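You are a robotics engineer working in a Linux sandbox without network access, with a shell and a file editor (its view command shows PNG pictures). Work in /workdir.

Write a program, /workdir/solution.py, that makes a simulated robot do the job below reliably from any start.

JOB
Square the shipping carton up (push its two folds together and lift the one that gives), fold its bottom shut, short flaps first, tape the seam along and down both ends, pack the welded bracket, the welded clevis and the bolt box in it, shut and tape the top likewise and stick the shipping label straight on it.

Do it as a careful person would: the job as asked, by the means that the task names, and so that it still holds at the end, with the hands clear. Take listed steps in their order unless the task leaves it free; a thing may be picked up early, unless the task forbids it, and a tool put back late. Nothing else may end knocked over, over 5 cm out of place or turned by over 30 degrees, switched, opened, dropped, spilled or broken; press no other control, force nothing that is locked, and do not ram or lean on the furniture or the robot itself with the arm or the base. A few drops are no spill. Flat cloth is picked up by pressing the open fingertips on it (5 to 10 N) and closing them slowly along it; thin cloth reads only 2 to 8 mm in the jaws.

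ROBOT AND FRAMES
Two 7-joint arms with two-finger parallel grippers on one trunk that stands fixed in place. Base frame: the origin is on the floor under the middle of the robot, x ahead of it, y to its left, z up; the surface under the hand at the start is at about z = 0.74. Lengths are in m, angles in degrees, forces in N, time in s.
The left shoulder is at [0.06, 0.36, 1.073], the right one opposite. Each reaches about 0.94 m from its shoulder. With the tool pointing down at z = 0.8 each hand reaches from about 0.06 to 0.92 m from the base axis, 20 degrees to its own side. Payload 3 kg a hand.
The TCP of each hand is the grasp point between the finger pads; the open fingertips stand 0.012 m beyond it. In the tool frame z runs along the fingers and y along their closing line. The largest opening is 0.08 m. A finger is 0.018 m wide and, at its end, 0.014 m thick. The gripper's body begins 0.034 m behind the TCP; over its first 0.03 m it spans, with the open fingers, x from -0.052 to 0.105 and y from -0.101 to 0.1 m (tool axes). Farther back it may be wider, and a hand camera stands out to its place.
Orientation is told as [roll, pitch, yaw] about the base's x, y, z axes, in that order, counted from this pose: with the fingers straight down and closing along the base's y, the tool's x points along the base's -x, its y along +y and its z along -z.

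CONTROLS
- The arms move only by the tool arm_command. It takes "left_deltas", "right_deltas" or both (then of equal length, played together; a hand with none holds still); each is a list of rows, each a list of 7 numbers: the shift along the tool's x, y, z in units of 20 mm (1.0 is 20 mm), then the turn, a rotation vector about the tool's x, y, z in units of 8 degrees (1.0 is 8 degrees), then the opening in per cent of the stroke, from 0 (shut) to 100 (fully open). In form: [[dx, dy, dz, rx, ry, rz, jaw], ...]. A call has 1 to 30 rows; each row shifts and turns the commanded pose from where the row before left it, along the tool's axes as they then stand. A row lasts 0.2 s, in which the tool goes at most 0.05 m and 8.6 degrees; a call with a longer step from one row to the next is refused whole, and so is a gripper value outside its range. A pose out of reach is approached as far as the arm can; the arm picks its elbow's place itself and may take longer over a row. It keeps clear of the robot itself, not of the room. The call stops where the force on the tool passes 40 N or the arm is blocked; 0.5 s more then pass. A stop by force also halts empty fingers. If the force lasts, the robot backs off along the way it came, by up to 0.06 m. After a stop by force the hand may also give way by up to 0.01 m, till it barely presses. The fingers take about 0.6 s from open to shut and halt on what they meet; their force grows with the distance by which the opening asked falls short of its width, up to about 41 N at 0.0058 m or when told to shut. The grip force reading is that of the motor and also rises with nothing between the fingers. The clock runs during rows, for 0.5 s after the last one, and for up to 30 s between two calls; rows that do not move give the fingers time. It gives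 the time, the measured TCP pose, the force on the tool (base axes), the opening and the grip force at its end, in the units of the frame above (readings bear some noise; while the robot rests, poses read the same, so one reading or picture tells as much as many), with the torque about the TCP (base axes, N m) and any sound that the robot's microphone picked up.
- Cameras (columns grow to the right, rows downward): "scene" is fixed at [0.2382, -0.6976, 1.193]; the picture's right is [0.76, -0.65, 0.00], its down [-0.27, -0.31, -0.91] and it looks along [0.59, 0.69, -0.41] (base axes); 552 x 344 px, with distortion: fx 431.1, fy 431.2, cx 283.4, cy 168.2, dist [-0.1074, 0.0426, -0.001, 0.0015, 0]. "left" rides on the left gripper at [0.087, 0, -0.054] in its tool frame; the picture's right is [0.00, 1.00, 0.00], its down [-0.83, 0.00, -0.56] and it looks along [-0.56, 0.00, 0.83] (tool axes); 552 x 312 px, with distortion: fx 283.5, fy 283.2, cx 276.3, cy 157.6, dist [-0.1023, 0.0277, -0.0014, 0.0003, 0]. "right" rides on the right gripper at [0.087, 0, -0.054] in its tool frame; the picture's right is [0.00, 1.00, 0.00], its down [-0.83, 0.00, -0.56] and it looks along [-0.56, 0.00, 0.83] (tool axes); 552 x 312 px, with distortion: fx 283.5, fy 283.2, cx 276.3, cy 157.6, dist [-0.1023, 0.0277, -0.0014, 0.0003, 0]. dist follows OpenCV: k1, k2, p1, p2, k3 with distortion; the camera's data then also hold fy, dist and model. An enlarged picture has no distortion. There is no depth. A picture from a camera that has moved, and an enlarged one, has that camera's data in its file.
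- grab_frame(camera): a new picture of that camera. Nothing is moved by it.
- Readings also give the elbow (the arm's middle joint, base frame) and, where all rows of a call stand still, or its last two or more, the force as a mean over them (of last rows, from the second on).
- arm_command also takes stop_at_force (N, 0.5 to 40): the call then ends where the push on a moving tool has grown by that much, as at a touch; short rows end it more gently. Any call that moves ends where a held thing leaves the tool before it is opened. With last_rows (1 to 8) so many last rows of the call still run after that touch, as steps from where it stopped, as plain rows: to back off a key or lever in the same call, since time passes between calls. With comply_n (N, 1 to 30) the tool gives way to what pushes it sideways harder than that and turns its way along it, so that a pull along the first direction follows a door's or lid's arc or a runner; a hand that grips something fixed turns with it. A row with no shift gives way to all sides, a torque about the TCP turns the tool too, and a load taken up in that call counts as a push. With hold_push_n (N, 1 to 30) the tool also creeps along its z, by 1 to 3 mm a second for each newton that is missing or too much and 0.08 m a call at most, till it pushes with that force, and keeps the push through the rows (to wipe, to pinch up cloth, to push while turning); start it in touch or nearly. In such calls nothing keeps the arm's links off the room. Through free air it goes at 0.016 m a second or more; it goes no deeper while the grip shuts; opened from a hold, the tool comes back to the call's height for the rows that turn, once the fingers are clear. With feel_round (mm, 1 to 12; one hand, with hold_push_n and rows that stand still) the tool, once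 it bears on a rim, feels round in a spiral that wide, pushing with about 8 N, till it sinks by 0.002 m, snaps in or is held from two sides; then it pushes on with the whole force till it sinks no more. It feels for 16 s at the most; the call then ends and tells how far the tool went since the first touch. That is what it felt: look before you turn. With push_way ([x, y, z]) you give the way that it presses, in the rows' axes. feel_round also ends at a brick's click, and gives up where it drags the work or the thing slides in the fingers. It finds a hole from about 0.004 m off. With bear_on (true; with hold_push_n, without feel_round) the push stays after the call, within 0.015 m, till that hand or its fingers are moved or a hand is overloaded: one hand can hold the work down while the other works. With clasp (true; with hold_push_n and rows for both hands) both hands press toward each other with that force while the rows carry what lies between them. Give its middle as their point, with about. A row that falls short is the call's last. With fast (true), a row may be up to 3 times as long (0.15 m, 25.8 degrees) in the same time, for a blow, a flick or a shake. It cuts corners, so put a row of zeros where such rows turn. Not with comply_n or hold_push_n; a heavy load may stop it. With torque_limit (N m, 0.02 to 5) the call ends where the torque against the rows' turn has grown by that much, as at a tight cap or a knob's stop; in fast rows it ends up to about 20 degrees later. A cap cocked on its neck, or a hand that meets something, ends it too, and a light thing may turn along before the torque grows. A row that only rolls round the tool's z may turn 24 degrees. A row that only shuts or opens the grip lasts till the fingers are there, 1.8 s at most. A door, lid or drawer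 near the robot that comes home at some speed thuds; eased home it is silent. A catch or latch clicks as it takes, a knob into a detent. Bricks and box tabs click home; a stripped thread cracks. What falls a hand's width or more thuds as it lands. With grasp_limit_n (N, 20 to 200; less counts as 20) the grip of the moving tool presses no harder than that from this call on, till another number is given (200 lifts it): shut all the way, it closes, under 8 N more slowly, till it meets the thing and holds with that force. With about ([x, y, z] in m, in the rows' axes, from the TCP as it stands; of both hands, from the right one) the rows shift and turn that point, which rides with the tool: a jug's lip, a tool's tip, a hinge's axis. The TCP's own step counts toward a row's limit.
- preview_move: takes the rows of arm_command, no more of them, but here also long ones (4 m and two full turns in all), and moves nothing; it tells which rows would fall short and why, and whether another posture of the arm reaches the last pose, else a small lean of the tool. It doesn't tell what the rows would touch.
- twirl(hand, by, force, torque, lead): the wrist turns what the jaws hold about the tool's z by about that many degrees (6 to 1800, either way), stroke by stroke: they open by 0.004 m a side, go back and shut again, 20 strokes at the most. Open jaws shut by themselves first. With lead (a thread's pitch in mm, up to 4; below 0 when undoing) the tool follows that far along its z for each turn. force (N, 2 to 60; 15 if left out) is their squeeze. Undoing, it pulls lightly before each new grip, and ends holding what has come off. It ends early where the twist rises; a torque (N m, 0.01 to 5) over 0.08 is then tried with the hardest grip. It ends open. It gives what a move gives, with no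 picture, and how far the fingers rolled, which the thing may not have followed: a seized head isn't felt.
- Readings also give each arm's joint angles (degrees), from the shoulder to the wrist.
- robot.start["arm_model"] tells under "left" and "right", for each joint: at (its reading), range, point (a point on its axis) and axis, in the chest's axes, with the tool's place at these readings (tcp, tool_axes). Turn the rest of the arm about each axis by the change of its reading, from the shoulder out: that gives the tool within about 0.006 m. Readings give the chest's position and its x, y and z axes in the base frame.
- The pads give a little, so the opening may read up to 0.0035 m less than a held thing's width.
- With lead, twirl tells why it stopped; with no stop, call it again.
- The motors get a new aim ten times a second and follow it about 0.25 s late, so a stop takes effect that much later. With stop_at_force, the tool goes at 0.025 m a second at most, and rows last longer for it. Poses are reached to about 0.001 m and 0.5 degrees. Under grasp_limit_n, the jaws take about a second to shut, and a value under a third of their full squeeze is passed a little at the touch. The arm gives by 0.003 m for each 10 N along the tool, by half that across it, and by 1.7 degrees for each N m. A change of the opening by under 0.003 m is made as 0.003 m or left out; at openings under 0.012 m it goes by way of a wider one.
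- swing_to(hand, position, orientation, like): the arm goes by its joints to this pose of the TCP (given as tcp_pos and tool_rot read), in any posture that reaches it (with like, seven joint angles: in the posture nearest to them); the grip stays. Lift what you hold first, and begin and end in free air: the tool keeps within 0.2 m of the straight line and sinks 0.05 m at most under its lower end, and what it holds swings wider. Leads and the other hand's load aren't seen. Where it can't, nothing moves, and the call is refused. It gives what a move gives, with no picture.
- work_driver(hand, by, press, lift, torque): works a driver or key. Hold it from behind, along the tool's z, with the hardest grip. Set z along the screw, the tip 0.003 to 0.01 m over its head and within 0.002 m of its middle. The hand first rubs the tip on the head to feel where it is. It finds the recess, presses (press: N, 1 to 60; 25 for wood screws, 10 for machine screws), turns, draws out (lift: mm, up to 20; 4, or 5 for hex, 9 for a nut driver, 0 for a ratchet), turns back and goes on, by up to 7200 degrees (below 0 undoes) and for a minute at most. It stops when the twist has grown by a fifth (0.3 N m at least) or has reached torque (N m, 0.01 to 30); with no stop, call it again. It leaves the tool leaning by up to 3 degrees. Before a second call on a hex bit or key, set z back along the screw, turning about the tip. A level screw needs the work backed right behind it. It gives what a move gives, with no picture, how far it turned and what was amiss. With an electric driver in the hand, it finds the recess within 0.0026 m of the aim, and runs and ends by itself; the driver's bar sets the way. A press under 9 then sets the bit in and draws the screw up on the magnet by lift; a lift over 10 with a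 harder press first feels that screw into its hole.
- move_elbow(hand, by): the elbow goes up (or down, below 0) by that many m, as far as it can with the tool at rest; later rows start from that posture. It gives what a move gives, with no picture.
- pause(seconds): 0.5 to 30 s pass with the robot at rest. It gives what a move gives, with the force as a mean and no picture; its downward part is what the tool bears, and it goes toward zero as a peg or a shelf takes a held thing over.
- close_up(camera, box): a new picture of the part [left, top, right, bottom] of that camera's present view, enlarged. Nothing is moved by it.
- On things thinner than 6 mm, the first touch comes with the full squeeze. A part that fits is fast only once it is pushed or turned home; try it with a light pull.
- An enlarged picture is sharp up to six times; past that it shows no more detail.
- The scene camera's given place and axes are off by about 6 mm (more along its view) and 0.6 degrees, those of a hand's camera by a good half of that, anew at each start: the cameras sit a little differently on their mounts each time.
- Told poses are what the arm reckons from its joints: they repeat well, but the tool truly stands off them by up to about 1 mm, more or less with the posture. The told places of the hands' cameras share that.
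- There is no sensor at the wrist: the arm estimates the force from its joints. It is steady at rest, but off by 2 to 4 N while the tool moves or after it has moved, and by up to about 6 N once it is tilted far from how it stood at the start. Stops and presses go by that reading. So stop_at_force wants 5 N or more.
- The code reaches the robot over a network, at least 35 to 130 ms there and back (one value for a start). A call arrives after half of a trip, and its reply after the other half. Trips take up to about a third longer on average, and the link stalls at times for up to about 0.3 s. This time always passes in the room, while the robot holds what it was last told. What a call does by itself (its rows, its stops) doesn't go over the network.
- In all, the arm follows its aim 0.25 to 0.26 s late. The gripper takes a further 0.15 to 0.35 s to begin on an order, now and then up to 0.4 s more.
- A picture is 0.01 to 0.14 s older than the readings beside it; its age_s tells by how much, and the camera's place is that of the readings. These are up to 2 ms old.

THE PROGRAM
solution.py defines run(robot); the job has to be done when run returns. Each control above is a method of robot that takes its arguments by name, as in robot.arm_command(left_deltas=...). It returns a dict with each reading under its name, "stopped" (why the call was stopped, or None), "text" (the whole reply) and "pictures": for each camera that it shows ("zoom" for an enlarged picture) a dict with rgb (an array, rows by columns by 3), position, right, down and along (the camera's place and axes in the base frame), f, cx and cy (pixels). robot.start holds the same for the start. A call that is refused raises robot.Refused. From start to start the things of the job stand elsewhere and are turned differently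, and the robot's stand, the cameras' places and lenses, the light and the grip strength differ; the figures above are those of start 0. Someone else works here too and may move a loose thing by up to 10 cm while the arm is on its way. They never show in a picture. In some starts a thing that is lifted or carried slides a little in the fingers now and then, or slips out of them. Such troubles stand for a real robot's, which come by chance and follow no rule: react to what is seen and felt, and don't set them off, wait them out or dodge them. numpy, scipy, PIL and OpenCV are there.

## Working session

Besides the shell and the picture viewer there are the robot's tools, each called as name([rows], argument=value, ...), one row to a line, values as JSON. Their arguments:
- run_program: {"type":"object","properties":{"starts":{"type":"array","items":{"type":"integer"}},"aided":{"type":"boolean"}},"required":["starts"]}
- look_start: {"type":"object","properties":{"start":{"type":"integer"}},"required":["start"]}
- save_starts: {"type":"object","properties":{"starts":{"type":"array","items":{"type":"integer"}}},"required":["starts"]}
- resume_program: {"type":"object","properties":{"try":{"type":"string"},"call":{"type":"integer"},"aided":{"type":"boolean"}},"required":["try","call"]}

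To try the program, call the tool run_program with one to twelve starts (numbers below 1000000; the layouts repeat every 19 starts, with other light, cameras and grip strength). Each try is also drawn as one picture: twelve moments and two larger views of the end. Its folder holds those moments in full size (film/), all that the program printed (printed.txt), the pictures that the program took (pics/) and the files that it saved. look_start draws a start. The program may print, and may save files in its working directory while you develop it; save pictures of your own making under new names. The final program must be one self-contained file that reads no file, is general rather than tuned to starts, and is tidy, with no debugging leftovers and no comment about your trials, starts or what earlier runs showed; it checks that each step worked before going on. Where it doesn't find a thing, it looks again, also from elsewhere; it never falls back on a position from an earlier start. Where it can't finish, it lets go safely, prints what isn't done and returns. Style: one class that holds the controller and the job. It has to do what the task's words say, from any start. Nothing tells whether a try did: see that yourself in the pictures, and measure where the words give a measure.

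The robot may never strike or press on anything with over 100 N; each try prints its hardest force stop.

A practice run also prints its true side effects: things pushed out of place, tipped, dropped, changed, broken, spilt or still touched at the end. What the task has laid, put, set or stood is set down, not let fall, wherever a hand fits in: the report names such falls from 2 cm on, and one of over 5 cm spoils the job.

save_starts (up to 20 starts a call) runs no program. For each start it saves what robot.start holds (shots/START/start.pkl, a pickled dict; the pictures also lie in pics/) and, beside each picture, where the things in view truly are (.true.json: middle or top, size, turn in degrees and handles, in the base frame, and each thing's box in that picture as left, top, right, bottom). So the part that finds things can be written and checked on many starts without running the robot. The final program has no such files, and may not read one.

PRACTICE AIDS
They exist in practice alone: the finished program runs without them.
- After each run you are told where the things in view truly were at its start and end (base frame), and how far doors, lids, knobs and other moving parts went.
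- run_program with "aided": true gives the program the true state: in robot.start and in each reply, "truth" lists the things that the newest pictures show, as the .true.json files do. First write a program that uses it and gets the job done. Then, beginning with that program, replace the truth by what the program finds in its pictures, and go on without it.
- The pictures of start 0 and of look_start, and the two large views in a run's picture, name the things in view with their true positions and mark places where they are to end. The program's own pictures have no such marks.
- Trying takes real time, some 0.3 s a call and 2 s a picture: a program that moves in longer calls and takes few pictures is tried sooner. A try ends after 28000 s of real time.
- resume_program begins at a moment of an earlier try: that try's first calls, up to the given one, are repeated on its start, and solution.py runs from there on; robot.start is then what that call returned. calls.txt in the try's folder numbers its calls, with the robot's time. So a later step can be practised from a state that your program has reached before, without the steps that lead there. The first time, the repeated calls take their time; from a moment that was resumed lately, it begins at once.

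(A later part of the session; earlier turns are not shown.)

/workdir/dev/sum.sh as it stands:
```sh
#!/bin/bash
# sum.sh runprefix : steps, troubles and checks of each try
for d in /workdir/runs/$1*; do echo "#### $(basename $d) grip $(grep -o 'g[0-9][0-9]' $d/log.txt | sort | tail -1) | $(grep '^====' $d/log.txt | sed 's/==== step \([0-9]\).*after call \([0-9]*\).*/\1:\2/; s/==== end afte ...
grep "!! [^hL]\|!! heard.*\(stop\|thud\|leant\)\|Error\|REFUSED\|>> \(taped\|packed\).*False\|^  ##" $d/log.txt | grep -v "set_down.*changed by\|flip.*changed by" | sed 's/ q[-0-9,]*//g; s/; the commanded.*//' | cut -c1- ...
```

run_program(starts=[191,192,193,194,197,202,203,207], aided=true)

```text
start 191: the program ran to its end; ended at 619 s after 330 calls; force stops 0; side effects: none; picture: runs/082_start191/film.png
truly, at the start (base frame, m): shipping carton middle [0.743, -0.088, 0.742], turned -95.0 degrees; welded bracket middle [0.848, 0.288, 0.759], turned -32.0 degrees; shipping carton inside top [0.699, -0.083, 0.818], turned -95.0 degrees; welded clevis middle [0.751, 0.363, 0.759], turned -174.0 degrees; bolt box middle [0.693, 0.172, 0.756], turned 154.0 degrees; shipping label middle [0.893, 0.136, 0.815], turned -80.0 degrees; shipping carton back bottom flap middle [0.64, -0.228, 0.751], turned to 0.0 degrees (shut 90.0, open 0.0); shipping carton back wall middle [0.729, -0.237, 0.751], turned to 178.0 degrees (shut 90.0, open 0.0); shipping carton right wall middle [0.726, -0.272, 0.744], turned to 2.0 degrees (shut 90.0, open 0.0); shipping carton front bottom flap middle [0.655, -0.079, 0.742], turned to 0.0 degrees (shut 90.0, open 0.0); shipping carton left bottom flap middle [0.662, -0.045, 0.748], turned to 0.0 degrees (shut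 90.0, open 0.0); shipping carton back top flap middle [0.817, -0.245, 0.751], turned to 0.0 degrees (shut 90.0, open 0.0); shipping carton left wall middle [0.747, -0.053, 0.748], turned to 2.0 degrees (shut 90.0, open 0.0); shipping carton front top flap middle [0.832, -0.096, 0.742], turned to 0.0 degrees (shut 90.0, open 0.0); shipping carton left top flap middle [0.831, -0.061, 0.748], turned to 0.0 degrees (shut 90.0, open 0.0)
truly, at the end (base frame, m): shipping carton middle [0.709, -0.261, 0.866], turned 2.0 degrees; welded bracket middle [0.848, 0.288, 0.759], turned -32.0 degrees; shipping carton inside top [0.706, -0.184, 0.911], turned 2.0 degrees; shipping label middle [0.893, 0.136, 0.815], turned -80.0 degrees; shipping carton left bottom flap middle [0.635, -0.188, 0.913], turned to 89.8 degrees (shut 90.0, open 0.0); shipping carton front bottom flap middle [0.707, -0.222, 0.917], turned to 90.1 degrees (shut 90.0, open 0.0); shipping carton back bottom flap middle [0.71, -0.145, 0.917], turned to 90.1 degrees (shut 90.0, open 0.0); shipping carton left wall middle [0.597, -0.188, 0.866], turned to 87.5 degrees (shut 90.0, open 0.0); shipping carton right bottom flap middle [0.782, -0.179, 0.913], turned to 89.8 degrees (shut 90.0, open 0.0); shipping carton right wall middle [0.821, -0.179, 0.866], turned to 87.5 degrees (shut 90.0, open 0.0); shipping carton back wall middle [0.709, -0.107, 0.866], turned to 92.5 degrees (shut 90.0, open 0.0); shipping carton left top flap middle [0.597, -0.188, 0.782], turned to 0.0 degrees (shut 90.0, open 0.0); shipping carton front top flap middle [0.709, -0.26, 0.778], turned to 1.1 degrees (shut 90.0, open 0.0); shipping carton back top flap middle [0.709, -0.107, 0.778], turned to 0.7 degrees (shut 90.0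, open 0.0); red tape gun middle [1.012, -0.262, 0.769], turned 129.0 degrees; leaflet middle [1.172, -0.186, 0.873], turned -72.0 degrees
truly, parts that move: shipping carton back bottom flap turns from 90 (shut) to 0 (open) degrees: 0 at the start, -1.2 to 90.3 on the way, 90.1 at the end; shipping carton back wall turns from 90 (shut) to 0 (open) degrees: 178 at the start, 45 to 178 on the way, 92.5 at the end; shipping carton right wall turns from 90 (shut) to 0 (open) degrees: 2 at the start, 2 to 135 on the way, 87.5 at the end; shipping carton front bottom flap turns from 90 (shut) to 0 (open) degrees: 0 at the start, -1.1 to 90.3 on the way, 90.1 at the end; shipping carton left bottom flap turns from 90 (shut) to 0 (open) degrees: 0 at the start, 0 to 115.7 on the way, 89.8 at the end; shipping carton back top flap turns from 90 (shut) to 0 (open) degrees: 0 at the start, -0.1 to 7.2 on the way, 0.7 at the end; shipping carton left wall turns from 90 (shut) to 0 (open) degrees: 2 at the start, 2 to 135 on the way, 87.5 at the end; shipping carton front top flap turns from 90 (shut) to 0 (open) degrees: 0 at the start, 0 to 4.7 on the way, 1.1 at the end
RuntimeError: a pose is out of reach

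start 192: the program ran to its end; ended at 891 s after 452 calls; force stops 0; side effects: dp bracket was dropped, not set down; welded bracket was let fall 13 cm into its place; bolt box was let fall 3 cm into its place; picture: runs/082_start192/film.png
truly, at the start (base frame, m): shipping carton middle [0.779, -0.292, 0.742], turned -101.0 degrees; welded bracket middle [0.726, -0.062, 0.759], turned -101.0 degrees; shipping carton inside top [0.735, -0.284, 0.818], turned -101.0 degrees; welded clevis middle [0.606, 0.076, 0.759], turned -38.0 degrees; bolt box middle [0.615, -0.074, 0.756], turned 27.0 degrees; shipping label middle [0.82, -0.06, 0.815], turned -90.0 degrees; shipping carton back bottom flap middle [0.664, -0.423, 0.751], turned to 0.0 degrees (shut 90.0, open 0.0); shipping carton front bottom flap middle [0.692, -0.276, 0.742], turned to 0.0 degrees (shut 90.0, open 0.0); shipping carton left bottom flap middle [0.702, -0.242, 0.748], turned to 0.0 degrees (shut 90.0, open 0.0); shipping carton right bottom flap middle [0.661, -0.458, 0.744], turned to -0.0 degrees (shut 90.0, open 0.0); shipping carton back wall middle [0.751, -0.439, 0.751], turned to 178.0 degrees (shut 90.0, open 0.0); shipping carton left wall middle [0.785, -0.258, 0.748], turned to 2.0 degrees (shut 90.0, open 0.0); label feeder middle [0.846, -0.06, 0.777], turned -90.0 degrees; shipping carton right wall middle [0.745, -0.474, 0.744], turned to 2.0 degrees (shut 90.0, open 0.0)
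truly, at the end (base frame, m): shipping carton middle [0.664, -0.346, 0.792], turned 172.0 degrees; shipping label middle [0.67, -0.27, 0.845], turned -99.0 degrees; shipping carton front top flap middle [0.669, -0.308, 0.843], turned to 90.2 degrees (shut 90.0, open 0.0); shipping carton right top flap middle [0.599, -0.257, 0.839], turned to 89.9 degrees (shut 90.0, open 0.0); shipping carton right wall middle [0.561, -0.253, 0.792], turned to 87.4 degrees (shut 90.0, open 0.0); shipping carton back top flap middle [0.674, -0.23, 0.843], turned to 90.2 degrees (shut 90.0, open 0.0); shipping carton left top flap middle [0.744, -0.281, 0.839], turned to 89.9 degrees (shut 90.0, open 0.0); shipping carton front bottom flap middle [0.669, -0.308, 0.742], turned to 90.0 degrees (shut 90.0, open 0.0); red tape gun middle [0.752, -0.649, 0.769], turned 9.0 degrees
truly, parts that move: shipping carton back bottom flap turns from 90 (shut) to 0 (open) degrees: 0 at the start, -1.2 to 90.3 on the way, 90 at the end; shipping carton front bottom flap turns from 90 (shut) to 0 (open) degrees: 0 at the start, -1.4 to 90.3 on the way, 90 at the end; shipping carton left bottom flap turns from 90 (shut) to 0 (open) degrees: 0 at the start, 0 to 116.2 on the way, 89.7 at the end; shipping carton right bottom flap turns from 90 (shut) to 0 (open) degrees: -0 at the start, -0 to 119.1 on the way, 89.7 at the end; shipping carton back wall turns from 90 (shut) to 0 (open) degrees: 178 at the start, 45 to 178 on the way, 92.6 at the end; shipping carton left wall turns from 90 (shut) to 0 (open) degrees: 2 at the start, 2 to 135 on the way, 87.4 at the end; shipping carton right wall turns from 90 (shut) to 0 (open) degrees: 2 at the start, 2 to 135 on the way, 87.4 at the end; shipping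 carton back top flap turns from 90 (shut) to 0 (open) degrees: 0 at the start, -141.7 to 90.3 on the way, 90.2 at the end

start 193: the program ran to its end; ended at 1037 s after 527 calls; force stops 0; side effects: none; picture: runs/082_start193/film.png
truly, at the start (base frame, m): shipping carton middle [0.73, -0.175, 0.742], turned -90.0 degrees; welded bracket middle [0.704, -0.008, 0.759], turned 169.0 degrees; shipping carton inside top [0.685, -0.175, 0.818], turned -90.0 degrees; welded clevis middle [0.646, 0.166, 0.759], turned 1.0 degrees; bolt box middle [0.571, 0.069, 0.756], turned -69.0 degrees; shipping label middle [0.82, 0.04, 0.815], turned -90.0 degrees; shipping carton back bottom flap middle [0.641, -0.325, 0.751], turned to 0.0 degrees (shut 90.0, open 0.0); shipping carton right bottom flap middle [0.645, -0.36, 0.744], turned to -0.0 degrees (shut 90.0, open 0.0); shipping carton front bottom flap middle [0.641, -0.175, 0.742], turned to 0.0 degrees (shut 90.0, open 0.0); shipping carton left bottom flap middle [0.645, -0.14, 0.748], turned to 0.0 degrees (shut 90.0, open 0.0); shipping carton back wall middle [0.73, -0.325, 0.751], turned to 178.0 degrees (shut 90.0, open 0.0); shipping carton right wall middle [0.73, -0.36, 0.744], turned to 2.0 degrees (shut 90.0, open 0.0); shipping carton left wall middle [0.73, -0.14, 0.748], turned to 2.0 degrees (shut 90.0, open 0.0); label feeder middle [0.846, 0.04, 0.777], turned -90.0 degrees; shipping carton back top flap middle [0.819, -0.325, 0.751], turned to 0.0 degrees (shut 90.0, open 0.0); shipping carton right top flap middle [0.815, -0.36, 0.744], turned to -0.0 degrees (shut 90.0, open 0.0)
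truly, at the end (base frame, m): shipping carton middle [0.699, -0.335, 0.792], turned 175.0 degrees; shipping label middle [0.704, -0.26, 0.845], turned -95.0 degrees; shipping carton right top flap middle [0.629, -0.25, 0.839], turned to 89.9 degrees (shut 90.0, open 0.0); shipping carton front top flap middle [0.702, -0.297, 0.843], turned to 90.2 degrees (shut 90.0, open 0.0); shipping carton right wall middle [0.591, -0.248, 0.792], turned to 87.4 degrees (shut 90.0, open 0.0); shipping carton back top flap middle [0.703, -0.22, 0.843], turned to 90.2 degrees (shut 90.0, open 0.0); red tape gun middle [0.757, -0.553, 0.769], turned 9.0 degrees; shipping carton left top flap middle [0.776, -0.267, 0.839], turned to 89.9 degrees (shut 90.0, open 0.0)
truly, parts that move: shipping carton back bottom flap turns from 90 (shut) to 0 (open) degrees: 0 at the start, -1.5 to 90.3 on the way, 90 at the end; shipping carton right bottom flap turns from 90 (shut) to 0 (open) degrees: -0 at the start, -0 to 119.3 on the way, 89.7 at the end; shipping carton front bottom flap turns from 90 (shut) to 0 (open) degrees: 0 at the start, -1.5 to 90.3 on the way, 90 at the end; shipping carton left bottom flap turns from 90 (shut) to 0 (open) degrees: 0 at the start, 0 to 116.7 on the way, 89.7 at the end; shipping carton back wall turns from 90 (shut) to 0 (open) degrees: 178 at the start, 45 to 178 on the way, 92.6 at the end; shipping carton right wall turns from 90 (shut) to 0 (open) degrees: 2 at the start, 2 to 135 on the way, 87.4 at the end; shipping carton left wall turns from 90 (shut) to 0 (open) degrees: 2 at the start, 2 to 135 on the way, 87.4 at the end; shipping carton back top flap turns from 90 (shut) to 0 (open) degrees: 0 at the start, -143 to 90.3 on the way,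 90.2 at the end

start 194: the program ran to its end; ended at 1057 s after 533 calls; force stops 0; side effects: none; picture: runs/082_start194/film.png
truly, at the start (base frame, m): shipping carton middle [0.697, -0.172, 0.742], turned -73.0 degrees; welded bracket middle [0.654, 0.191, 0.759], turned -88.0 degrees; shipping carton inside top [0.654, -0.185, 0.818], turned -73.0 degrees; welded clevis middle [0.767, 0.252, 0.759], turned -128.0 degrees; bolt box middle [0.582, 0.013, 0.756], turned -92.0 degrees; shipping label middle [0.743, 0.062, 0.815], turned -118.0 degrees; shipping carton back bottom flap middle [0.656, -0.341, 0.751], turned to 0.0 degrees (shut 90.0, open 0.0); label feeder middle [0.766, 0.05, 0.777], turned -118.0 degrees; shipping carton front bottom flap middle [0.612, -0.198, 0.742], turned to 0.0 degrees (shut 90.0, open 0.0); shipping carton left bottom flap middle [0.605, -0.163, 0.748], turned to 0.0 degrees (shut 90.0, open 0.0); shipping carton right bottom flap middle [0.67, -0.374, 0.744], turned to -0.0 degrees (shut 90.0, open 0.0); shipping carton back wall middle [0.741, -0.315, 0.751], turned to 178.0 degrees (shut 90.0, open 0.0); shipping carton left wall middle [0.686, -0.138, 0.748], turned to 2.0 degrees (shut 90.0, open 0.0); shipping carton right wall middle [0.752, -0.349, 0.744], turned to 2.0 degrees (shut 90.0, open 0.0); shipping carton back top flap middle [0.826, -0.289, 0.751], turned to 0.0 degrees (shut 90.0, open 0.0); shipping carton left top flap middle [0.768, -0.113, 0.748], turned to 0.0 degrees (shut 90.0, open 0.0)
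truly, at the end (base frame, m): shipping carton middle [0.7, -0.34, 0.792], turned 175.0 degrees; shipping label middle [0.707, -0.265, 0.845], turned -96.0 degrees; shipping carton right top flap middle [0.63, -0.255, 0.839], turned to 89.9 degrees (shut 90.0, open 0.0); shipping carton front top flap middle [0.703, -0.302, 0.843], turned to 90.2 degrees (shut 90.0, open 0.0); shipping carton right wall middle [0.592, -0.253, 0.792], turned to 87.4 degrees (shut 90.0, open 0.0); shipping carton back top flap middle [0.703, -0.224, 0.843], turned to 90.2 degrees (shut 90.0, open 0.0); red tape gun middle [0.757, -0.52, 0.769], turned -19.0 degrees
truly, parts that move: shipping carton back bottom flap turns from 90 (shut) to 0 (open) degrees: 0 at the start, -1.7 to 90.3 on the way, 90 at the end; shipping carton front bottom flap turns from 90 (shut) to 0 (open) degrees: 0 at the start, -1.5 to 90.3 on the way, 90 at the end; shipping carton left bottom flap turns from 90 (shut) to 0 (open) degrees: 0 at the start, 0 to 112.3 on the way, 89.7 at the end; shipping carton right bottom flap turns from 90 (shut) to 0 (open) degrees: -0 at the start, -0 to 117.9 on the way, 89.7 at the end; shipping carton back wall turns from 90 (shut) to 0 (open) degrees: 178 at the start, 45 to 178 on the way, 92.6 at the end; shipping carton left wall turns from 90 (shut) to 0 (open) degrees: 2 at the start, 2 to 135 on the way, 87.4 at the end; shipping carton right wall turns from 90 (shut) to 0 (open) degrees: 2 at the start, 2 to 135 on the way, 87.4 at the end; shipping carton back top flap turns from 90 (shut) to 0 (open) degrees: 0 at the start, -142 to 90.3 on the way, 90.2 at the end

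start 197: the program ran to its end; ended at 125 s after 68 calls; force stops 0; side effects: dp carton right is still touched; dp carton left is still touched; picture: runs/082_start197/film.png
truly, at the start (base frame, m): shipping carton middle [0.695, -0.197, 0.742], turned -79.0 degrees; welded bracket middle [0.691, 0.17, 0.759], turned 160.0 degrees; shipping carton inside top [0.652, -0.205, 0.818], turned -79.0 degrees; welded clevis middle [0.806, 0.172, 0.759], turned -112.0 degrees; bolt box middle [0.676, 0.048, 0.756], turned 170.0 degrees; shipping label middle [0.764, 0.011, 0.815], turned -89.0 degrees; shipping carton back bottom flap middle [0.636, -0.361, 0.751], turned to 0.0 degrees (shut 90.0, open 0.0); shipping carton back wall middle [0.724, -0.344, 0.751], turned to 178.0 degrees (shut 90.0, open 0.0); shipping carton front bottom flap middle [0.608, -0.214, 0.742], turned to 0.0 degrees (shut 90.0, open 0.0); shipping carton left bottom flap middle [0.605, -0.179, 0.748], turned to 0.0 degrees (shut 90.0, open 0.0); shipping carton left wall middle [0.689, -0.162, 0.748], turned to 2.0 degrees (shut 90.0, open 0.0); shipping carton back top flap middle [0.811, -0.327, 0.751], turned to 0.0 degrees (shut 90.0, open 0.0); red tape gun middle [0.756, -0.524, 0.769], turned 15.0 degrees; shipping carton front top flap middle [0.783, -0.18, 0.742], turned to 0.0 degrees (shut 90.0, open 0.0); shipping carton left top flap middle [0.772, -0.146, 0.748], turned to 0.0 degrees (shut 90.0, open 0.0); label feeder middle [0.79, 0.011, 0.777], turned -89.0 degrees
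truly, at the end (base frame, m): shipping carton middle [0.553, -0.275, 0.89], turned -77.0 degrees; welded bracket middle [0.691, 0.17, 0.759], turned 160.0 degrees; welded clevis middle [0.806, 0.172, 0.759], turned -112.0 degrees; bolt box middle [0.572, 0.273, 0.756], turned 20.0 degrees; shipping label middle [0.764, 0.011, 0.815], turned -89.0 degrees; shipping carton right wall middle [0.652, -0.361, 0.892], turned to 93.5 degrees (shut 90.0, open 0.0); shipping carton left wall middle [0.6, -0.144, 0.885], turned to 93.6 degrees (shut 90.0, open 0.0); shipping carton right bottom flap middle [0.653, -0.358, 0.977], turned to -0.0 degrees (shut 90.0, open 0.0); shipping carton left bottom flap middle [0.602, -0.141, 0.97], turned to 0.0 degrees (shut 90.0, open 0.0); shipping carton left top flap middle [0.6, -0.15, 0.801], turned to 4.7 degrees (shut 90.0, open 0.0); shipping carton right top flap middle [0.651, -0.364, 0.807], turned to -0.0 degrees (shut 90.0, open 0.0); shipping carton back wall middle [0.7, -0.23, 0.887], turned to 86.5 degrees (shut 90.0, open 0.0); shipping carton back bottom flap middle [0.701, -0.227, 0.975], turned to 0.0 degrees (shut 90.0, open 0.0); shipping carton back top flap middle [0.699, -0.233, 0.798], turned to -1.2 degrees (shut 90.0, open 0.0); shipping carton front bottom flap middle [0.555, -0.272, 0.979], turned to 1.3 degrees (shut 90.0, open 0.0); shipping carton front top flap middle [0.551, -0.278, 0.802], turned to 0.1 degrees (shut 90.0, open 0.0)
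truly, parts that move: shipping carton back bottom flap turns from 90 (shut) to 0 (open) degrees: 0 at the start, 0 to 0 on the way, 0 at the end; shipping carton back wall turns from 90 (shut) to 0 (open) degrees: 178 at the start, 45 to 178 on the way, 86.5 at the end; shipping carton front bottom flap turns from 90 (shut) to 0 (open) degrees: 0 at the start, 0 to 1.4 on the way, 1.3 at the end; shipping carton left bottom flap turns from 90 (shut) to 0 (open) degrees: 0 at the start, 0 to 0 on the way, 0 at the end; shipping carton left wall turns from 90 (shut) to 0 (open) degrees: 2 at the start, 2 to 135 on the way, 93.6 at the end; shipping carton back top flap turns from 90 (shut) to 0 (open) degrees: 0 at the start, -11.9 to 0 on the way, -1.2 at the end; shipping carton front top flap turns from 90 (shut) to 0 (open) degrees: 0 at the start, 0 to 0.1 on the way, 0.1 at the end; shipping carton left top flap turns from 90 (shut) to 0 (open) degrees: 0 at the start, 0 to 4.7 on the way, 4.7 at the end
RuntimeError: a pose is out of reach

start 202: the program ran to its end; ended at 162 s after 87 calls; force stops 0; side effects: none; picture: runs/082_start202/film.png
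truly, at the start (base frame, m): welded bracket middle [0.704, -0.079, 0.759], turned -180.0 degrees; shipping carton inside top [0.735, -0.225, 0.818], turned -90.0 degrees; welded clevis middle [0.716, 0.167, 0.759], turned 44.0 degrees; bolt box middle [0.774, 0.029, 0.756], turned -138.0 degrees; shipping label middle [0.87, -0.01, 0.815], turned -90.0 degrees; shipping carton back bottom flap middle [0.691, -0.375, 0.751], turned to 0.0 degrees (shut 90.0, open 0.0); shipping carton right bottom flap middle [0.695, -0.41, 0.744], turned to -0.0 degrees (shut 90.0, open 0.0); shipping carton front bottom flap middle [0.691, -0.225, 0.742], turned to 0.0 degrees (shut 90.0, open 0.0); shipping carton left bottom flap middle [0.695, -0.19, 0.748], turned to 0.0 degrees (shut 90.0, open 0.0); shipping carton back wall middle [0.78, -0.375, 0.751], turned to 178.0 degrees (shut 90.0, open 0.0); shipping carton left wall middle [0.78, -0.19, 0.748], turned to 2.0 degrees (shut 90.0, open 0.0); shipping carton back top flap middle [0.869, -0.375, 0.751], turned to 0.0 degrees (shut 90.0, open 0.0); shipping carton front top flap middle [0.869, -0.225, 0.742], turned to 0.0 degrees (shut 90.0, open 0.0); shipping carton left top flap middle [0.865, -0.19, 0.748], turned to 0.0 degrees (shut 90.0, open 0.0); red tape gun middle [0.794, -0.606, 0.769], turned 10.0 degrees
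truly, at the end (base frame, m): shipping carton middle [0.6, -0.214, 0.866], turned -85.0 degrees; welded bracket middle [0.627, 0.101, 0.759], turned -160.0 degrees; shipping carton inside top [0.677, -0.207, 0.911], turned -85.0 degrees; bolt box middle [0.625, 0.277, 0.756], turned -156.0 degrees; shipping label middle [0.87, -0.01, 0.815], turned -90.0 degrees; shipping carton right wall middle [0.687, -0.319, 0.866], turned to 89.4 degrees (shut 90.0, open 0.0); shipping carton left wall middle [0.668, -0.096, 0.866], turned to 89.4 degrees (shut 90.0, open 0.0); shipping carton right top flap middle [0.686, -0.319, 0.782], turned to -0.0 degrees (shut 90.0, open 0.0); shipping carton left top flap middle [0.668, -0.096, 0.782], turned to 0.0 degrees (shut 90.0, open 0.0); shipping carton left bottom flap middle [0.668, -0.096, 0.951], turned to 0.0 degrees (shut 90.0, open 0.0); shipping carton right bottom flap middle [0.686, -0.319, 0.951], turned to -0.0 degrees (shut 90.0, open 0.0); shipping carton back wall middle [0.754, -0.202, 0.866], turned to 90.6 degrees (shut 90.0, open 0.0); shipping carton back top flap middle [0.753, -0.202, 0.778], turned to 0.7 degrees (shut 90.0, open 0.0); shipping carton back bottom flap middle [0.754, -0.202, 0.955], turned to 0.0 degrees (shut 90.0, open 0.0); shipping carton front top flap middle [0.601, -0.214, 0.778], turned to 0.9 degrees (shut 90.0, open 0.0); shipping carton front bottom flap middle [0.601, -0.214, 0.955], turned to 0.2 degrees (shut 90.0, open 0.0)
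truly, parts that move: shipping carton back bottom flap turns from 90 (shut) to 0 (open) degrees: 0 at the start, 0 to 0 on the way, 0 at the end; shipping carton right bottom flap turns from 90 (shut) to 0 (open) degrees: -0 at the start, -0 to -0 on the way, -0 at the end; shipping carton front bottom flap turns from 90 (shut) to 0 (open) degrees: 0 at the start, 0 to 0.2 on the way, 0.2 at the end; shipping carton left bottom flap turns from 90 (shut) to 0 (open) degrees: 0 at the start, 0 to 0 on the way, 0 at the end; shipping carton back wall turns from 90 (shut) to 0 (open) degrees: 178 at the start, 45 to 178 on the way, 90.6 at the end; shipping carton left wall turns from 90 (shut) to 0 (open) degrees: 2 at the start, 2 to 135 on the way, 89.4 at the end; shipping carton back top flap turns from 90 (shut) to 0 (open) degrees: 0 at the start, 0 to 1.7 on the way, 0.7 at the end; shipping carton front top flap turns from 90 (shut) to 0 (open) degrees: 0 at the start, 0 to 0.9 on the way, 0.9 at the end
RuntimeError: a pose is out of reach

start 203: the program ran to its end; ended at 148 s after 82 calls; force stops 0; side effects: dp carton left bottom is still touched; dp carton right bottom is still touched; picture: runs/082_start203/film.png
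truly, at the start (base frame, m): shipping carton middle [0.713, -0.2, 0.742], turned -62.0 degrees; welded bracket middle [0.622, 0.031, 0.759], turned -163.0 degrees; shipping carton inside top [0.674, -0.221, 0.818], turned -62.0 degrees; welded clevis middle [0.607, 0.265, 0.759], turned 123.0 degrees; bolt box middle [0.594, 0.161, 0.756], turned 81.0 degrees; shipping label middle [0.778, 0.054, 0.815], turned -60.0 degrees; shipping carton left bottom flap middle [0.621, -0.21, 0.748], turned to 0.0 degrees (shut 90.0, open 0.0); shipping carton front bottom flap middle [0.635, -0.242, 0.742], turned to 0.0 degrees (shut 90.0, open 0.0); shipping carton left wall middle [0.696, -0.169, 0.748], turned to 2.0 degrees (shut 90.0, open 0.0); shipping carton back bottom flap middle [0.705, -0.374, 0.751], turned to 0.0 degrees (shut 90.0, open 0.0); label feeder middle [0.8, 0.067, 0.777], turned -60.0 degrees; shipping carton back wall middle [0.784, -0.332, 0.751], turned to 178.0 degrees (shut 90.0, open 0.0); shipping carton left top flap middle [0.771, -0.129, 0.748], turned to 0.0 degrees (shut 90.0, open 0.0); shipping carton front top flap middle [0.791, -0.158, 0.742], turned to 0.0 degrees (shut 90.0, open 0.0)
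truly, at the end (base frame, m): shipping carton middle [0.543, -0.249, 0.866], turned -78.0 degrees; welded bracket middle [0.697, 0.349, 0.759], turned -160.0 degrees; shipping carton inside top [0.618, -0.233, 0.911], turned -78.0 degrees; welded clevis middle [0.607, 0.265, 0.759], turned 123.0 degrees; bolt box middle [0.594, 0.161, 0.756], turned 81.0 degrees; shipping label middle [0.778, 0.054, 0.815], turned -60.0 degrees; shipping carton left bottom flap middle [0.602, -0.162, 0.9], turned to 109.8 degrees (shut 90.0, open 0.0); shipping carton right bottom flap middle [0.636, -0.31, 0.901], turned to 108.3 degrees (shut 90.0, open 0.0); shipping carton left wall middle [0.597, -0.127, 0.866], turned to 87.3 degrees (shut 90.0, open 0.0); shipping carton right wall middle [0.642, -0.346, 0.866], turned to 87.3 degrees (shut 90.0, open 0.0); shipping carton back wall middle [0.695, -0.224, 0.866], turned to 92.7 degrees (shut 90.0, open 0.0); shipping carton back bottom flap middle [0.696, -0.224, 0.955], turned to -1.5 degrees (shut 90.0, open 0.0); shipping carton front bottom flap middle [0.542, -0.249, 0.955], turned to -1.5 degrees (shut 90.0, open 0.0); shipping carton left top flap middle [0.597, -0.127, 0.782], turned to 0.0 degrees (shut 90.0, open 0.0); shipping carton right top flap middle [0.642, -0.346, 0.782], turned to -0.0 degrees (shut 90.0, open 0.0); shipping carton front top flap middle [0.544, -0.249, 0.778], turned to 0.8 degrees (shut 90.0, open 0.0)
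truly, parts that move: shipping carton left bottom flap turns from 90 (shut) to 0 (open) degrees: 0 at the start, 0 to 114.5 on the way, 109.8 at the end; shipping carton front bottom flap turns from 90 (shut) to 0 (open) degrees: 0 at the start, -1.5 to 0.2 on the way, -1.5 at the end; shipping carton left wall turns from 90 (shut) to 0 (open) degrees: 2 at the start, 2 to 135 on the way, 87.3 at the end; shipping carton back bottom flap turns from 90 (shut) to 0 (open) degrees: 0 at the start, -1.6 to 0 on the way, -1.5 at the end; shipping carton back wall turns from 90 (shut) to 0 (open) degrees: 178 at the start, 45 to 178 on the way, 92.7 at the end; shipping carton left top flap turns from 90 (shut) to 0 (open) degrees: 0 at the start, 0 to 0 on the way, 0 at the end; shipping carton front top flap turns from 90 (shut) to 0 (open) degrees: 0 at the start, 0 to 0.8 on the way, 0.8 at the end; shipping carton back top flap turns from 90 (shut) to 0 (open) degrees: 0 at the start, 0 to 2.7 on the way, -0 at the end
RuntimeError: a pose is out of reach

start 207: the program ran to its end; ended at 828 s after 415 calls; force stops 0; side effects: none; picture: runs/082_start207/film.png
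truly, at the start (base frame, m): shipping carton middle [0.669, -0.227, 0.742], turned -54.0 degrees; welded bracket middle [0.828, 0.159, 0.759], turned 144.0 degrees; shipping carton inside top [0.633, -0.254, 0.818], turned -54.0 degrees; welded clevis middle [0.702, 0.04, 0.759], turned 2.0 degrees; bolt box middle [0.612, -0.038, 0.756], turned 110.0 degrees; shipping label middle [0.87, -0.042, 0.815], turned -87.0 degrees; shipping carton left bottom flap middle [0.58, -0.249, 0.748], turned to 0.0 degrees (shut 90.0, open 0.0); shipping carton front bottom flap middle [0.597, -0.279, 0.742], turned to 0.0 degrees (shut 90.0, open 0.0); label feeder middle [0.896, -0.04, 0.777], turned -87.0 degrees; shipping carton back bottom flap middle [0.685, -0.401, 0.751], turned to 0.0 degrees (shut 90.0, open 0.0); shipping carton left wall middle [0.648, -0.199, 0.748], turned to 2.0 degrees (shut 90.0, open 0.0); shipping carton right bottom flap middle [0.708, -0.427, 0.744], turned to -0.0 degrees (shut 90.0, open 0.0); shipping carton left top flap middle [0.717, -0.149, 0.748], turned to 0.0 degrees (shut 90.0, open 0.0); shipping carton back wall middle [0.757, -0.349, 0.751], turned to 178.0 degrees (shut 90.0, open 0.0); shipping carton front top flap middle [0.741, -0.175, 0.742], turned to 0.0 degrees (shut 90.0, open 0.0)
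truly, at the end (base frame, m): shipping carton middle [0.663, -0.348, 0.792], turned 171.0 degrees; shipping label middle [0.665, -0.272, 0.845], turned -99.0 degrees; shipping carton front top flap middle [0.669, -0.31, 0.843], turned to 90.2 degrees (shut 90.0, open 0.0); shipping carton right top flap middle [0.599, -0.259, 0.839], turned to 89.9 degrees (shut 90.0, open 0.0); shipping carton right wall middle [0.561, -0.254, 0.792], turned to 87.4 degrees (shut 90.0, open 0.0); shipping carton back top flap middle [0.675, -0.233, 0.843], turned to 90.2 degrees (shut 90.0, open 0.0); shipping carton left top flap middle [0.744, -0.285, 0.839], turned to 89.9 degrees (shut 90.0, open 0.0); red tape gun middle [0.731, -0.581, 0.769], turned -19.0 degrees; shipping carton left wall middle [0.782, -0.289, 0.792], turned to 87.4 degrees (shut 90.0, open 0.0)
truly, parts that move: shipping carton left bottom flap turns from 90 (shut) to 0 (open) degrees: 0 at the start, 0 to 118.6 on the way, 89.7 at the end; shipping carton front bottom flap turns from 90 (shut) to 0 (open) degrees: 0 at the start, -0.7 to 90.3 on the way, 90 at the end; shipping carton back bottom flap turns from 90 (shut) to 0 (open) degrees: 0 at the start, -0.7 to 90.3 on the way, 90 at the end; shipping carton left wall turns from 90 (shut) to 0 (open) degrees: 2 at the start, 2 to 135 on the way, 87.4 at the end; shipping carton right bottom flap turns from 90 (shut) to 0 (open) degrees: -0 at the start, -0 to 117 on the way, 89.7 at the end; shipping carton left top flap turns from 90 (shut) to 0 (open) degrees: 0 at the start, 0 to 116.4 on the way, 89.9 at the end; shipping carton back wall turns from 90 (shut) to 0 (open) degrees: 178 at the start, 45 to 178 on the way, 92.6 at the end; shipping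 carton front top flap turns from 90 (shut) to 0 (open) degrees: 0 at the start, -141.8 to 90.3 on the way, 90.2 at the end
```

```bash
cd /workdir; N=12 W=240 dev/sum.sh 082
```

```text
#### 082_start191 grip g33 | 0:0 1:6 2:70 3:108 
  >> taped () False
  >> taped () False
#271 516 tape_once/draw_tape R 846,-322,963 F1,-2,-2 w21.8g32 !! right hand out of reach, approached as far as the arm can: row 19 (row 19: the arm is stretched; short by 0.032 m and 0.0 degrees)
    raise RuntimeError(self.state["stopped"] or "a pose is out of reach")
RuntimeError: a pose is out of reach
#273 520 let_go/let_go R 845,-323,1085 F1,0,-2 w21.8g32 !! right hand out of reach, approached as far as the arm can: row 7 (row 7: the arm is stretched; short by 0.01 m and 0.0 degrees)
#275 523 let_go/grip R 844,-323,1085 F0,0,1 w42.0 !! heard: thud
#278 526 let_go/let_go R 844,-325,1084 F2,-0,2 w42.0 !! right hand out of reach, approached as far as the arm can: row 1 (row 1: the arm is stretched; short by 0.008 m and 0.0 degrees)
  >> taped () False
#318 606 take_gun/travel R 901,-217,968 F1,-2,1 w79.8 !! right hand out of reach, approached as far as the arm can: row 8 (row 8: the arm is stretched; short by 0.004 m and 2.0 degrees)
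    raise RuntimeError(self.state["stopped"] or "a pose is out of reach")
RuntimeError: a pose is out of reach
#### 082_start192 grip g32 | 0:0 1:6 2:102 3:140 4:197 5:216 6:326 7:365 8:420 end 450 
#231 441 repeat/put_in R 723,-249,922 F-0,2,2 w0.0g24 !! stopped in row 1 (right hand): the held thing left the tool
    raise RuntimeError(self.state["stopped"] or "a pose is out of reach")
RuntimeError: stopped in row 1 (right hand): the held thing left the tool
#278 527 put_in/travel R 649,242,930 F2,3,1 w0.0g23 !! stopped in row 4 (right hand): the held thing left the tool
    raise RuntimeError(self.state["stopped"] or "a pose is out of reach")
RuntimeError: stopped in row 4 (right hand): the held thing left the tool
  >> packed ('bolt box',) False
#### 082_start193 grip g25 | 0:0 1:6 2:88 3:126 4:185 5:204 6:320 7:360 8:496 end 525 
#265 501 put_in/travel R 571,184,890 F-1,-1,0 w0.0g17 !! stopped in row 3 (right hand): the held thing left the tool
    raise RuntimeError(self.state["stopped"] or "a pose is out of reach")
RuntimeError: stopped in row 3 (right hand): the held thing left the tool
  >> packed ('clevis',) False
  >> taped () False
#### 082_start194 grip g26 | 0:0 1:6 2:69 3:108 4:166 5:185 6:314 7:353 8:499 end 531 
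#246 475 put_in/travel R 572,197,922 F-1,-1,-1 w0.0g19 !! stopped in row 4 (right hand): the held thing left the tool
    raise RuntimeError(self.state["stopped"] or "a pose is out of reach")
RuntimeError: stopped in row 4 (right hand): the held thing left the tool
  >> packed ('clevis',) False
  >> taped () False
#475 942 tape_once/return_gun R 713,-590,839 F-1,1,-1 w0.0g19 !! heard: snap stopped in row 24 (right hand): the held thing left the tool
    raise RuntimeError(self.state["stopped"] or "a pose is out of reach")
RuntimeError: stopped in row 24 (right hand): the held thing left the tool
#### 082_start197 grip g34 | 0:0 1:6 
#68 125 square_up/stand_up L 606,-125,886 F-5,16,2 w56.1 R 662,-375,895 F5,-14,-3 w55.8 !! right hand out of reach, approached as far as the arm can: row 3 (row 3: the arm is stretched; short by 0.01 m and 0.0 degrees)
    raise RuntimeError(self.state["stopped"] or "a pose is out of reach")
RuntimeError: a pose is out of reach
#### 082_start202 grip g35 | 0:0 1:6 
#87 162 square_up/stand_up L 674,-77,866 F1,0,-1 w55.9 R 695,-336,865 F-1,1,-1 w55.9 !! right hand out of reach, approached as far as the arm can: row 2 (row 2: the arm is stretched; short by 0.005 m and 0.0 degrees)
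    raise RuntimeError(self.state["stopped"] or "a pose is out of reach")
RuntimeError: a pose is out of reach
#### 082_start203 grip g37 | 0:0 1:6 2:75 
#82 148 fold_bottom/crease_both_shorts L 581,-144,910 F0,-0,1 w80.0 R 660,-328,912 F3,2,0 w80.0 !! left hand out of reach, approached as far as the arm can: row 1 (row 1: the arm would meet the other arm; short by 0.004 m and 0.0 degrees)
    raise RuntimeError(self.state["stopped"] or "a pose is out of reach")
RuntimeError: a pose is out of reach
#### 082_start207 grip g33 | 0:0 1:6 2:76 3:115 4:181 5:200 6:285 7:325 8:383 end 414 
#155 294 tape_once/return_gun R 697,-639,857 F0,-1,0 w0.0g25 !! stopped in row 24 (right hand): the held thing left the tool
    raise RuntimeError(self.state["stopped"] or "a pose is out of reach")
RuntimeError: stopped in row 24 (right hand): the held thing left the tool
```

View /workdir/runs/082_start207/film.png

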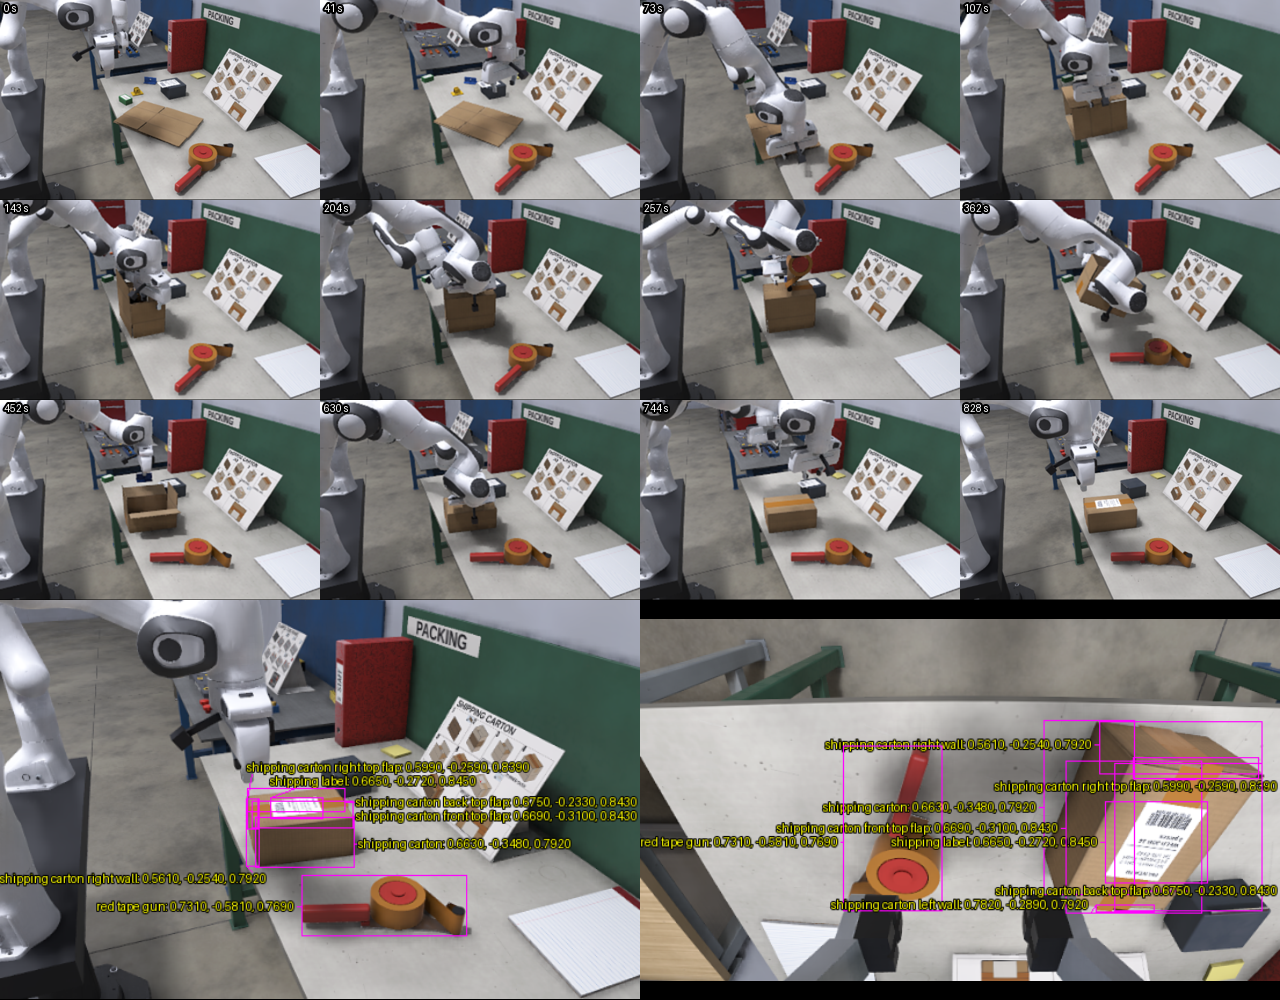

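```bash
cd /workdir; for f in $(grep -l "left the tool" runs/*/log.txt); do echo "## $f"; grep -v "^#[0-9]* pic" $f | grep -B3 "^#.*left the tool" | sed 's/ q[-0-9,]*//g; s/; the commanded.*//; s/stopped in //; s/(right hand): the held thing//' | cut -c1-130; done | head -130
```

```text
## runs/057_start57/log.txt
#128 252  R 834,-214,1140 F1,-1,-5 w22.0
  T a0 ([0.63, -0.258, 0.866], -10.0, 90) {'left bottom': 89.7, 'left wall': 87.4, 'front bottom': 90.0, 'back bottom': 90.0, 'bac
#131 254  R 837,-214,1121 F1,-0,-2 w0.0 !! heard: thud row 3  left the tool
## runs/059_start57/log.txt
  T a4 ([0.63, -0.258, 0.866], -10.0, 90) {} [('red tape gun', [0.745, -0.455, 0.96], 10.0, 10)] L [-0.7, 0.1, 9.9] R [-0.5, -1.1,
[-0.1, 0.39, -0.06]
  T a4s ([0.63, -0.258, 0.866], -10.0, 90) {} [('red tape gun', [0.746, -0.455, 0.96], 10.0, 10)] L [-0.7, 0.1, 9.9] R [-0.5, -1.1
#140 251  R 686,-471,963 F1,-1,-1 w0.0g18 !! row 2  left the tool
## runs/060_start103/log.txt
#95 137  R 678,-507,770 F-0,-1,1 w80.1
#96 139 grip R 678,-507,770 F-3,-0,7 w21.9g44
@ 139 grip gun:-53,18,0 t0 w21.9 g44 bra:3,-0,10 t0 w6.0 g44
#99 141  R 678,-507,866 F1,0,1 w0.0g32 !! row 4  left the tool
## runs/060_start106/log.txt
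#10 19 pick L 762,276,767 F0,-0,3 w53.0
#11 20 pick/grip L 762,276,768 F1,-1,2 w27.9g22
#12 22 pick L 762,276,797 F2,1,-4 w27.9g22
#13 23  L 762,276,918 F1,-0,1 w0.0g17 !! heard: thud row 3 (left hand): the held thing left the tool
--
#58 76 pick L 760,276,828 F-0,1,-0 w53.0
#59 79 pick L 760,277,768 F-0,1,1 w53.0
#60 80 pick/grip L 760,277,768 F-0,1,1 w27.9g22
#61 81 pick L 760,276,798 F1,1,-0 w0.0g16 !! row 3 (left hand): the held thing left the tool
## runs/060_start107/log.txt
@ 38      gun:-48,17,22 t24 w22.1 g24 cle:1,1,8 t0 w28.1 g24
#27 41  L 716,168,889 F-0,0,-2 w28.1g24 R 745,-632,890 F-1,-2,-3 w22.1g24
@ 41      gun:-48,18,22 t24 w22.1 g24 cle:1,0,9 t0 w28.1 g24
#30 44  L 716,169,930 F1,-0,-2 w28.1g24 R 745,-632,931 F-0,-2,0 w0.0g18 !! row 11  left the tool
--
#78 109 pick L 714,170,829 F0,-1,1 w53.1
#79 112 pick L 714,170,769 F1,-0,2 w53.1
#80 114 pick/grip L 714,170,769 F0,-0,2 w28.1g24
#81 116 pick L 714,169,799 F1,-0,0 w17.2 !! row 3 (left hand): the held thing left the tool
@ 116 row 3 (left hand): the held thing left the tool; the comman gun:-54,18,100 t0 w79.9 g0 cle:1,-1,40 t0 w17.2 g1
#84 116  L 714,169,796 F1,1,1 w0.0g19 !! row 1 (left hand): the held thing left the tool
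## runs/060_start108/log.txt
#9 14 pick L 609,265,828 F0,-0,-2 w53.0
#10 17 pick L 609,265,769 F-1,0,-2 w53.0
#11 18 pick/grip L 609,266,769 F-1,0,-2 w27.9g27
#12 20 pick L 609,265,799 F2,2,-2 w0.0g21 !! row 3 (left hand): the held thing left the tool
## runs/069_start57/log.txt
#228 470 relay/pick L 704,284,768 F1,-0,2 w52.5
#229 471 pick/grip L 704,284,768 F0,-1,2 w28.0g23
#230 472 relay/pick L 705,285,796 F1,-1,-1 w27.8g23
#231 475 relay/travel L 578,160,798 F-0,-1,1 w0.0g18 !! row 10 (left hand): the held thing left the tool
## runs/082_start192/log.txt
#228 436 put_in/pick R 599,96,813 F1,2,-2 w5.8g31
#229 439 put_in/travel R 694,-133,942 F0,2,-1 w5.8g31
#230 441 repeat/put_in R 723,-249,927 F2,2,-0 w2.6g8
#231 441 repeat/put_in R 723,-249,922 F-0,2,2 w0.0g24 !! row 1  left the tool
--
#275 523 put_in/pick R 649,242,778 F2,2,-0 w71.0
#276 524 pick/grip R 649,242,778 F2,2,-0 w44.5g31
#277 526 put_in/pick R 649,242,808 F3,2,-2 w44.5g31
#278 527 put_in/travel R 649,242,930 F2,3,1 w0.0g23 !! row 4  left the tool
## runs/082_start193/log.txt
#262 497 put_in/pick R 572,184,784 F-1,0,0 w52.8
#263 498 pick/grip R 572,183,784 F0,-0,-0 w27.6g24
#264 499 put_in/pick R 572,183,814 F-0,0,-4 w27.6g24
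#265 501 put_in/travel R 571,184,890 F-1,-1,0 w0.0g17 !! row 3  left the tool
## runs/082_start194/log.txt
#243 471 put_in/pick R 573,197,785 F0,-1,-1 w52.6
#244 473 pick/grip R 573,197,785 F-0,-1,-0 w27.7g25
#245 474 put_in/pick R 574,197,814 F-0,0,-3 w27.7g25
#246 475 put_in/travel R 572,197,922 F-1,-1,-1 w0.0g19 !! row 4  left the tool
--
#472 932 draw_tape/cut_tape R 483,-241,950 F-1,3,-6 w23.0g26
#473 934 draw_tape/cut_tape R 493,-242,954 F-13,4,0 w23.2g25
#474 937 tape_once/draw_tape R 509,-243,1051 F-1,3,-6 w22.6g25
#475 942 tape_once/return_gun R 713,-590,839 F-1,1,-1 w0.0g19 !! heard: snap row 24  left the tool
## runs/082_start207/log.txt
#152 284 draw_tape/cut_tape R 445,-239,1018 F-1,-1,-6 w22.1g32
#153 286 draw_tape/cut_tape R 455,-240,1022 F-8,1,-4 w22.2g33 !! heard: snap
#154 288 tape_once/draw_tape R 478,-244,1126 F0,-1,-7 w21.9g31
#155 294 tape_once/return_gun R 697,-639,857 F0,-1,0 w0.0g25 !! row 24  left the tool
```

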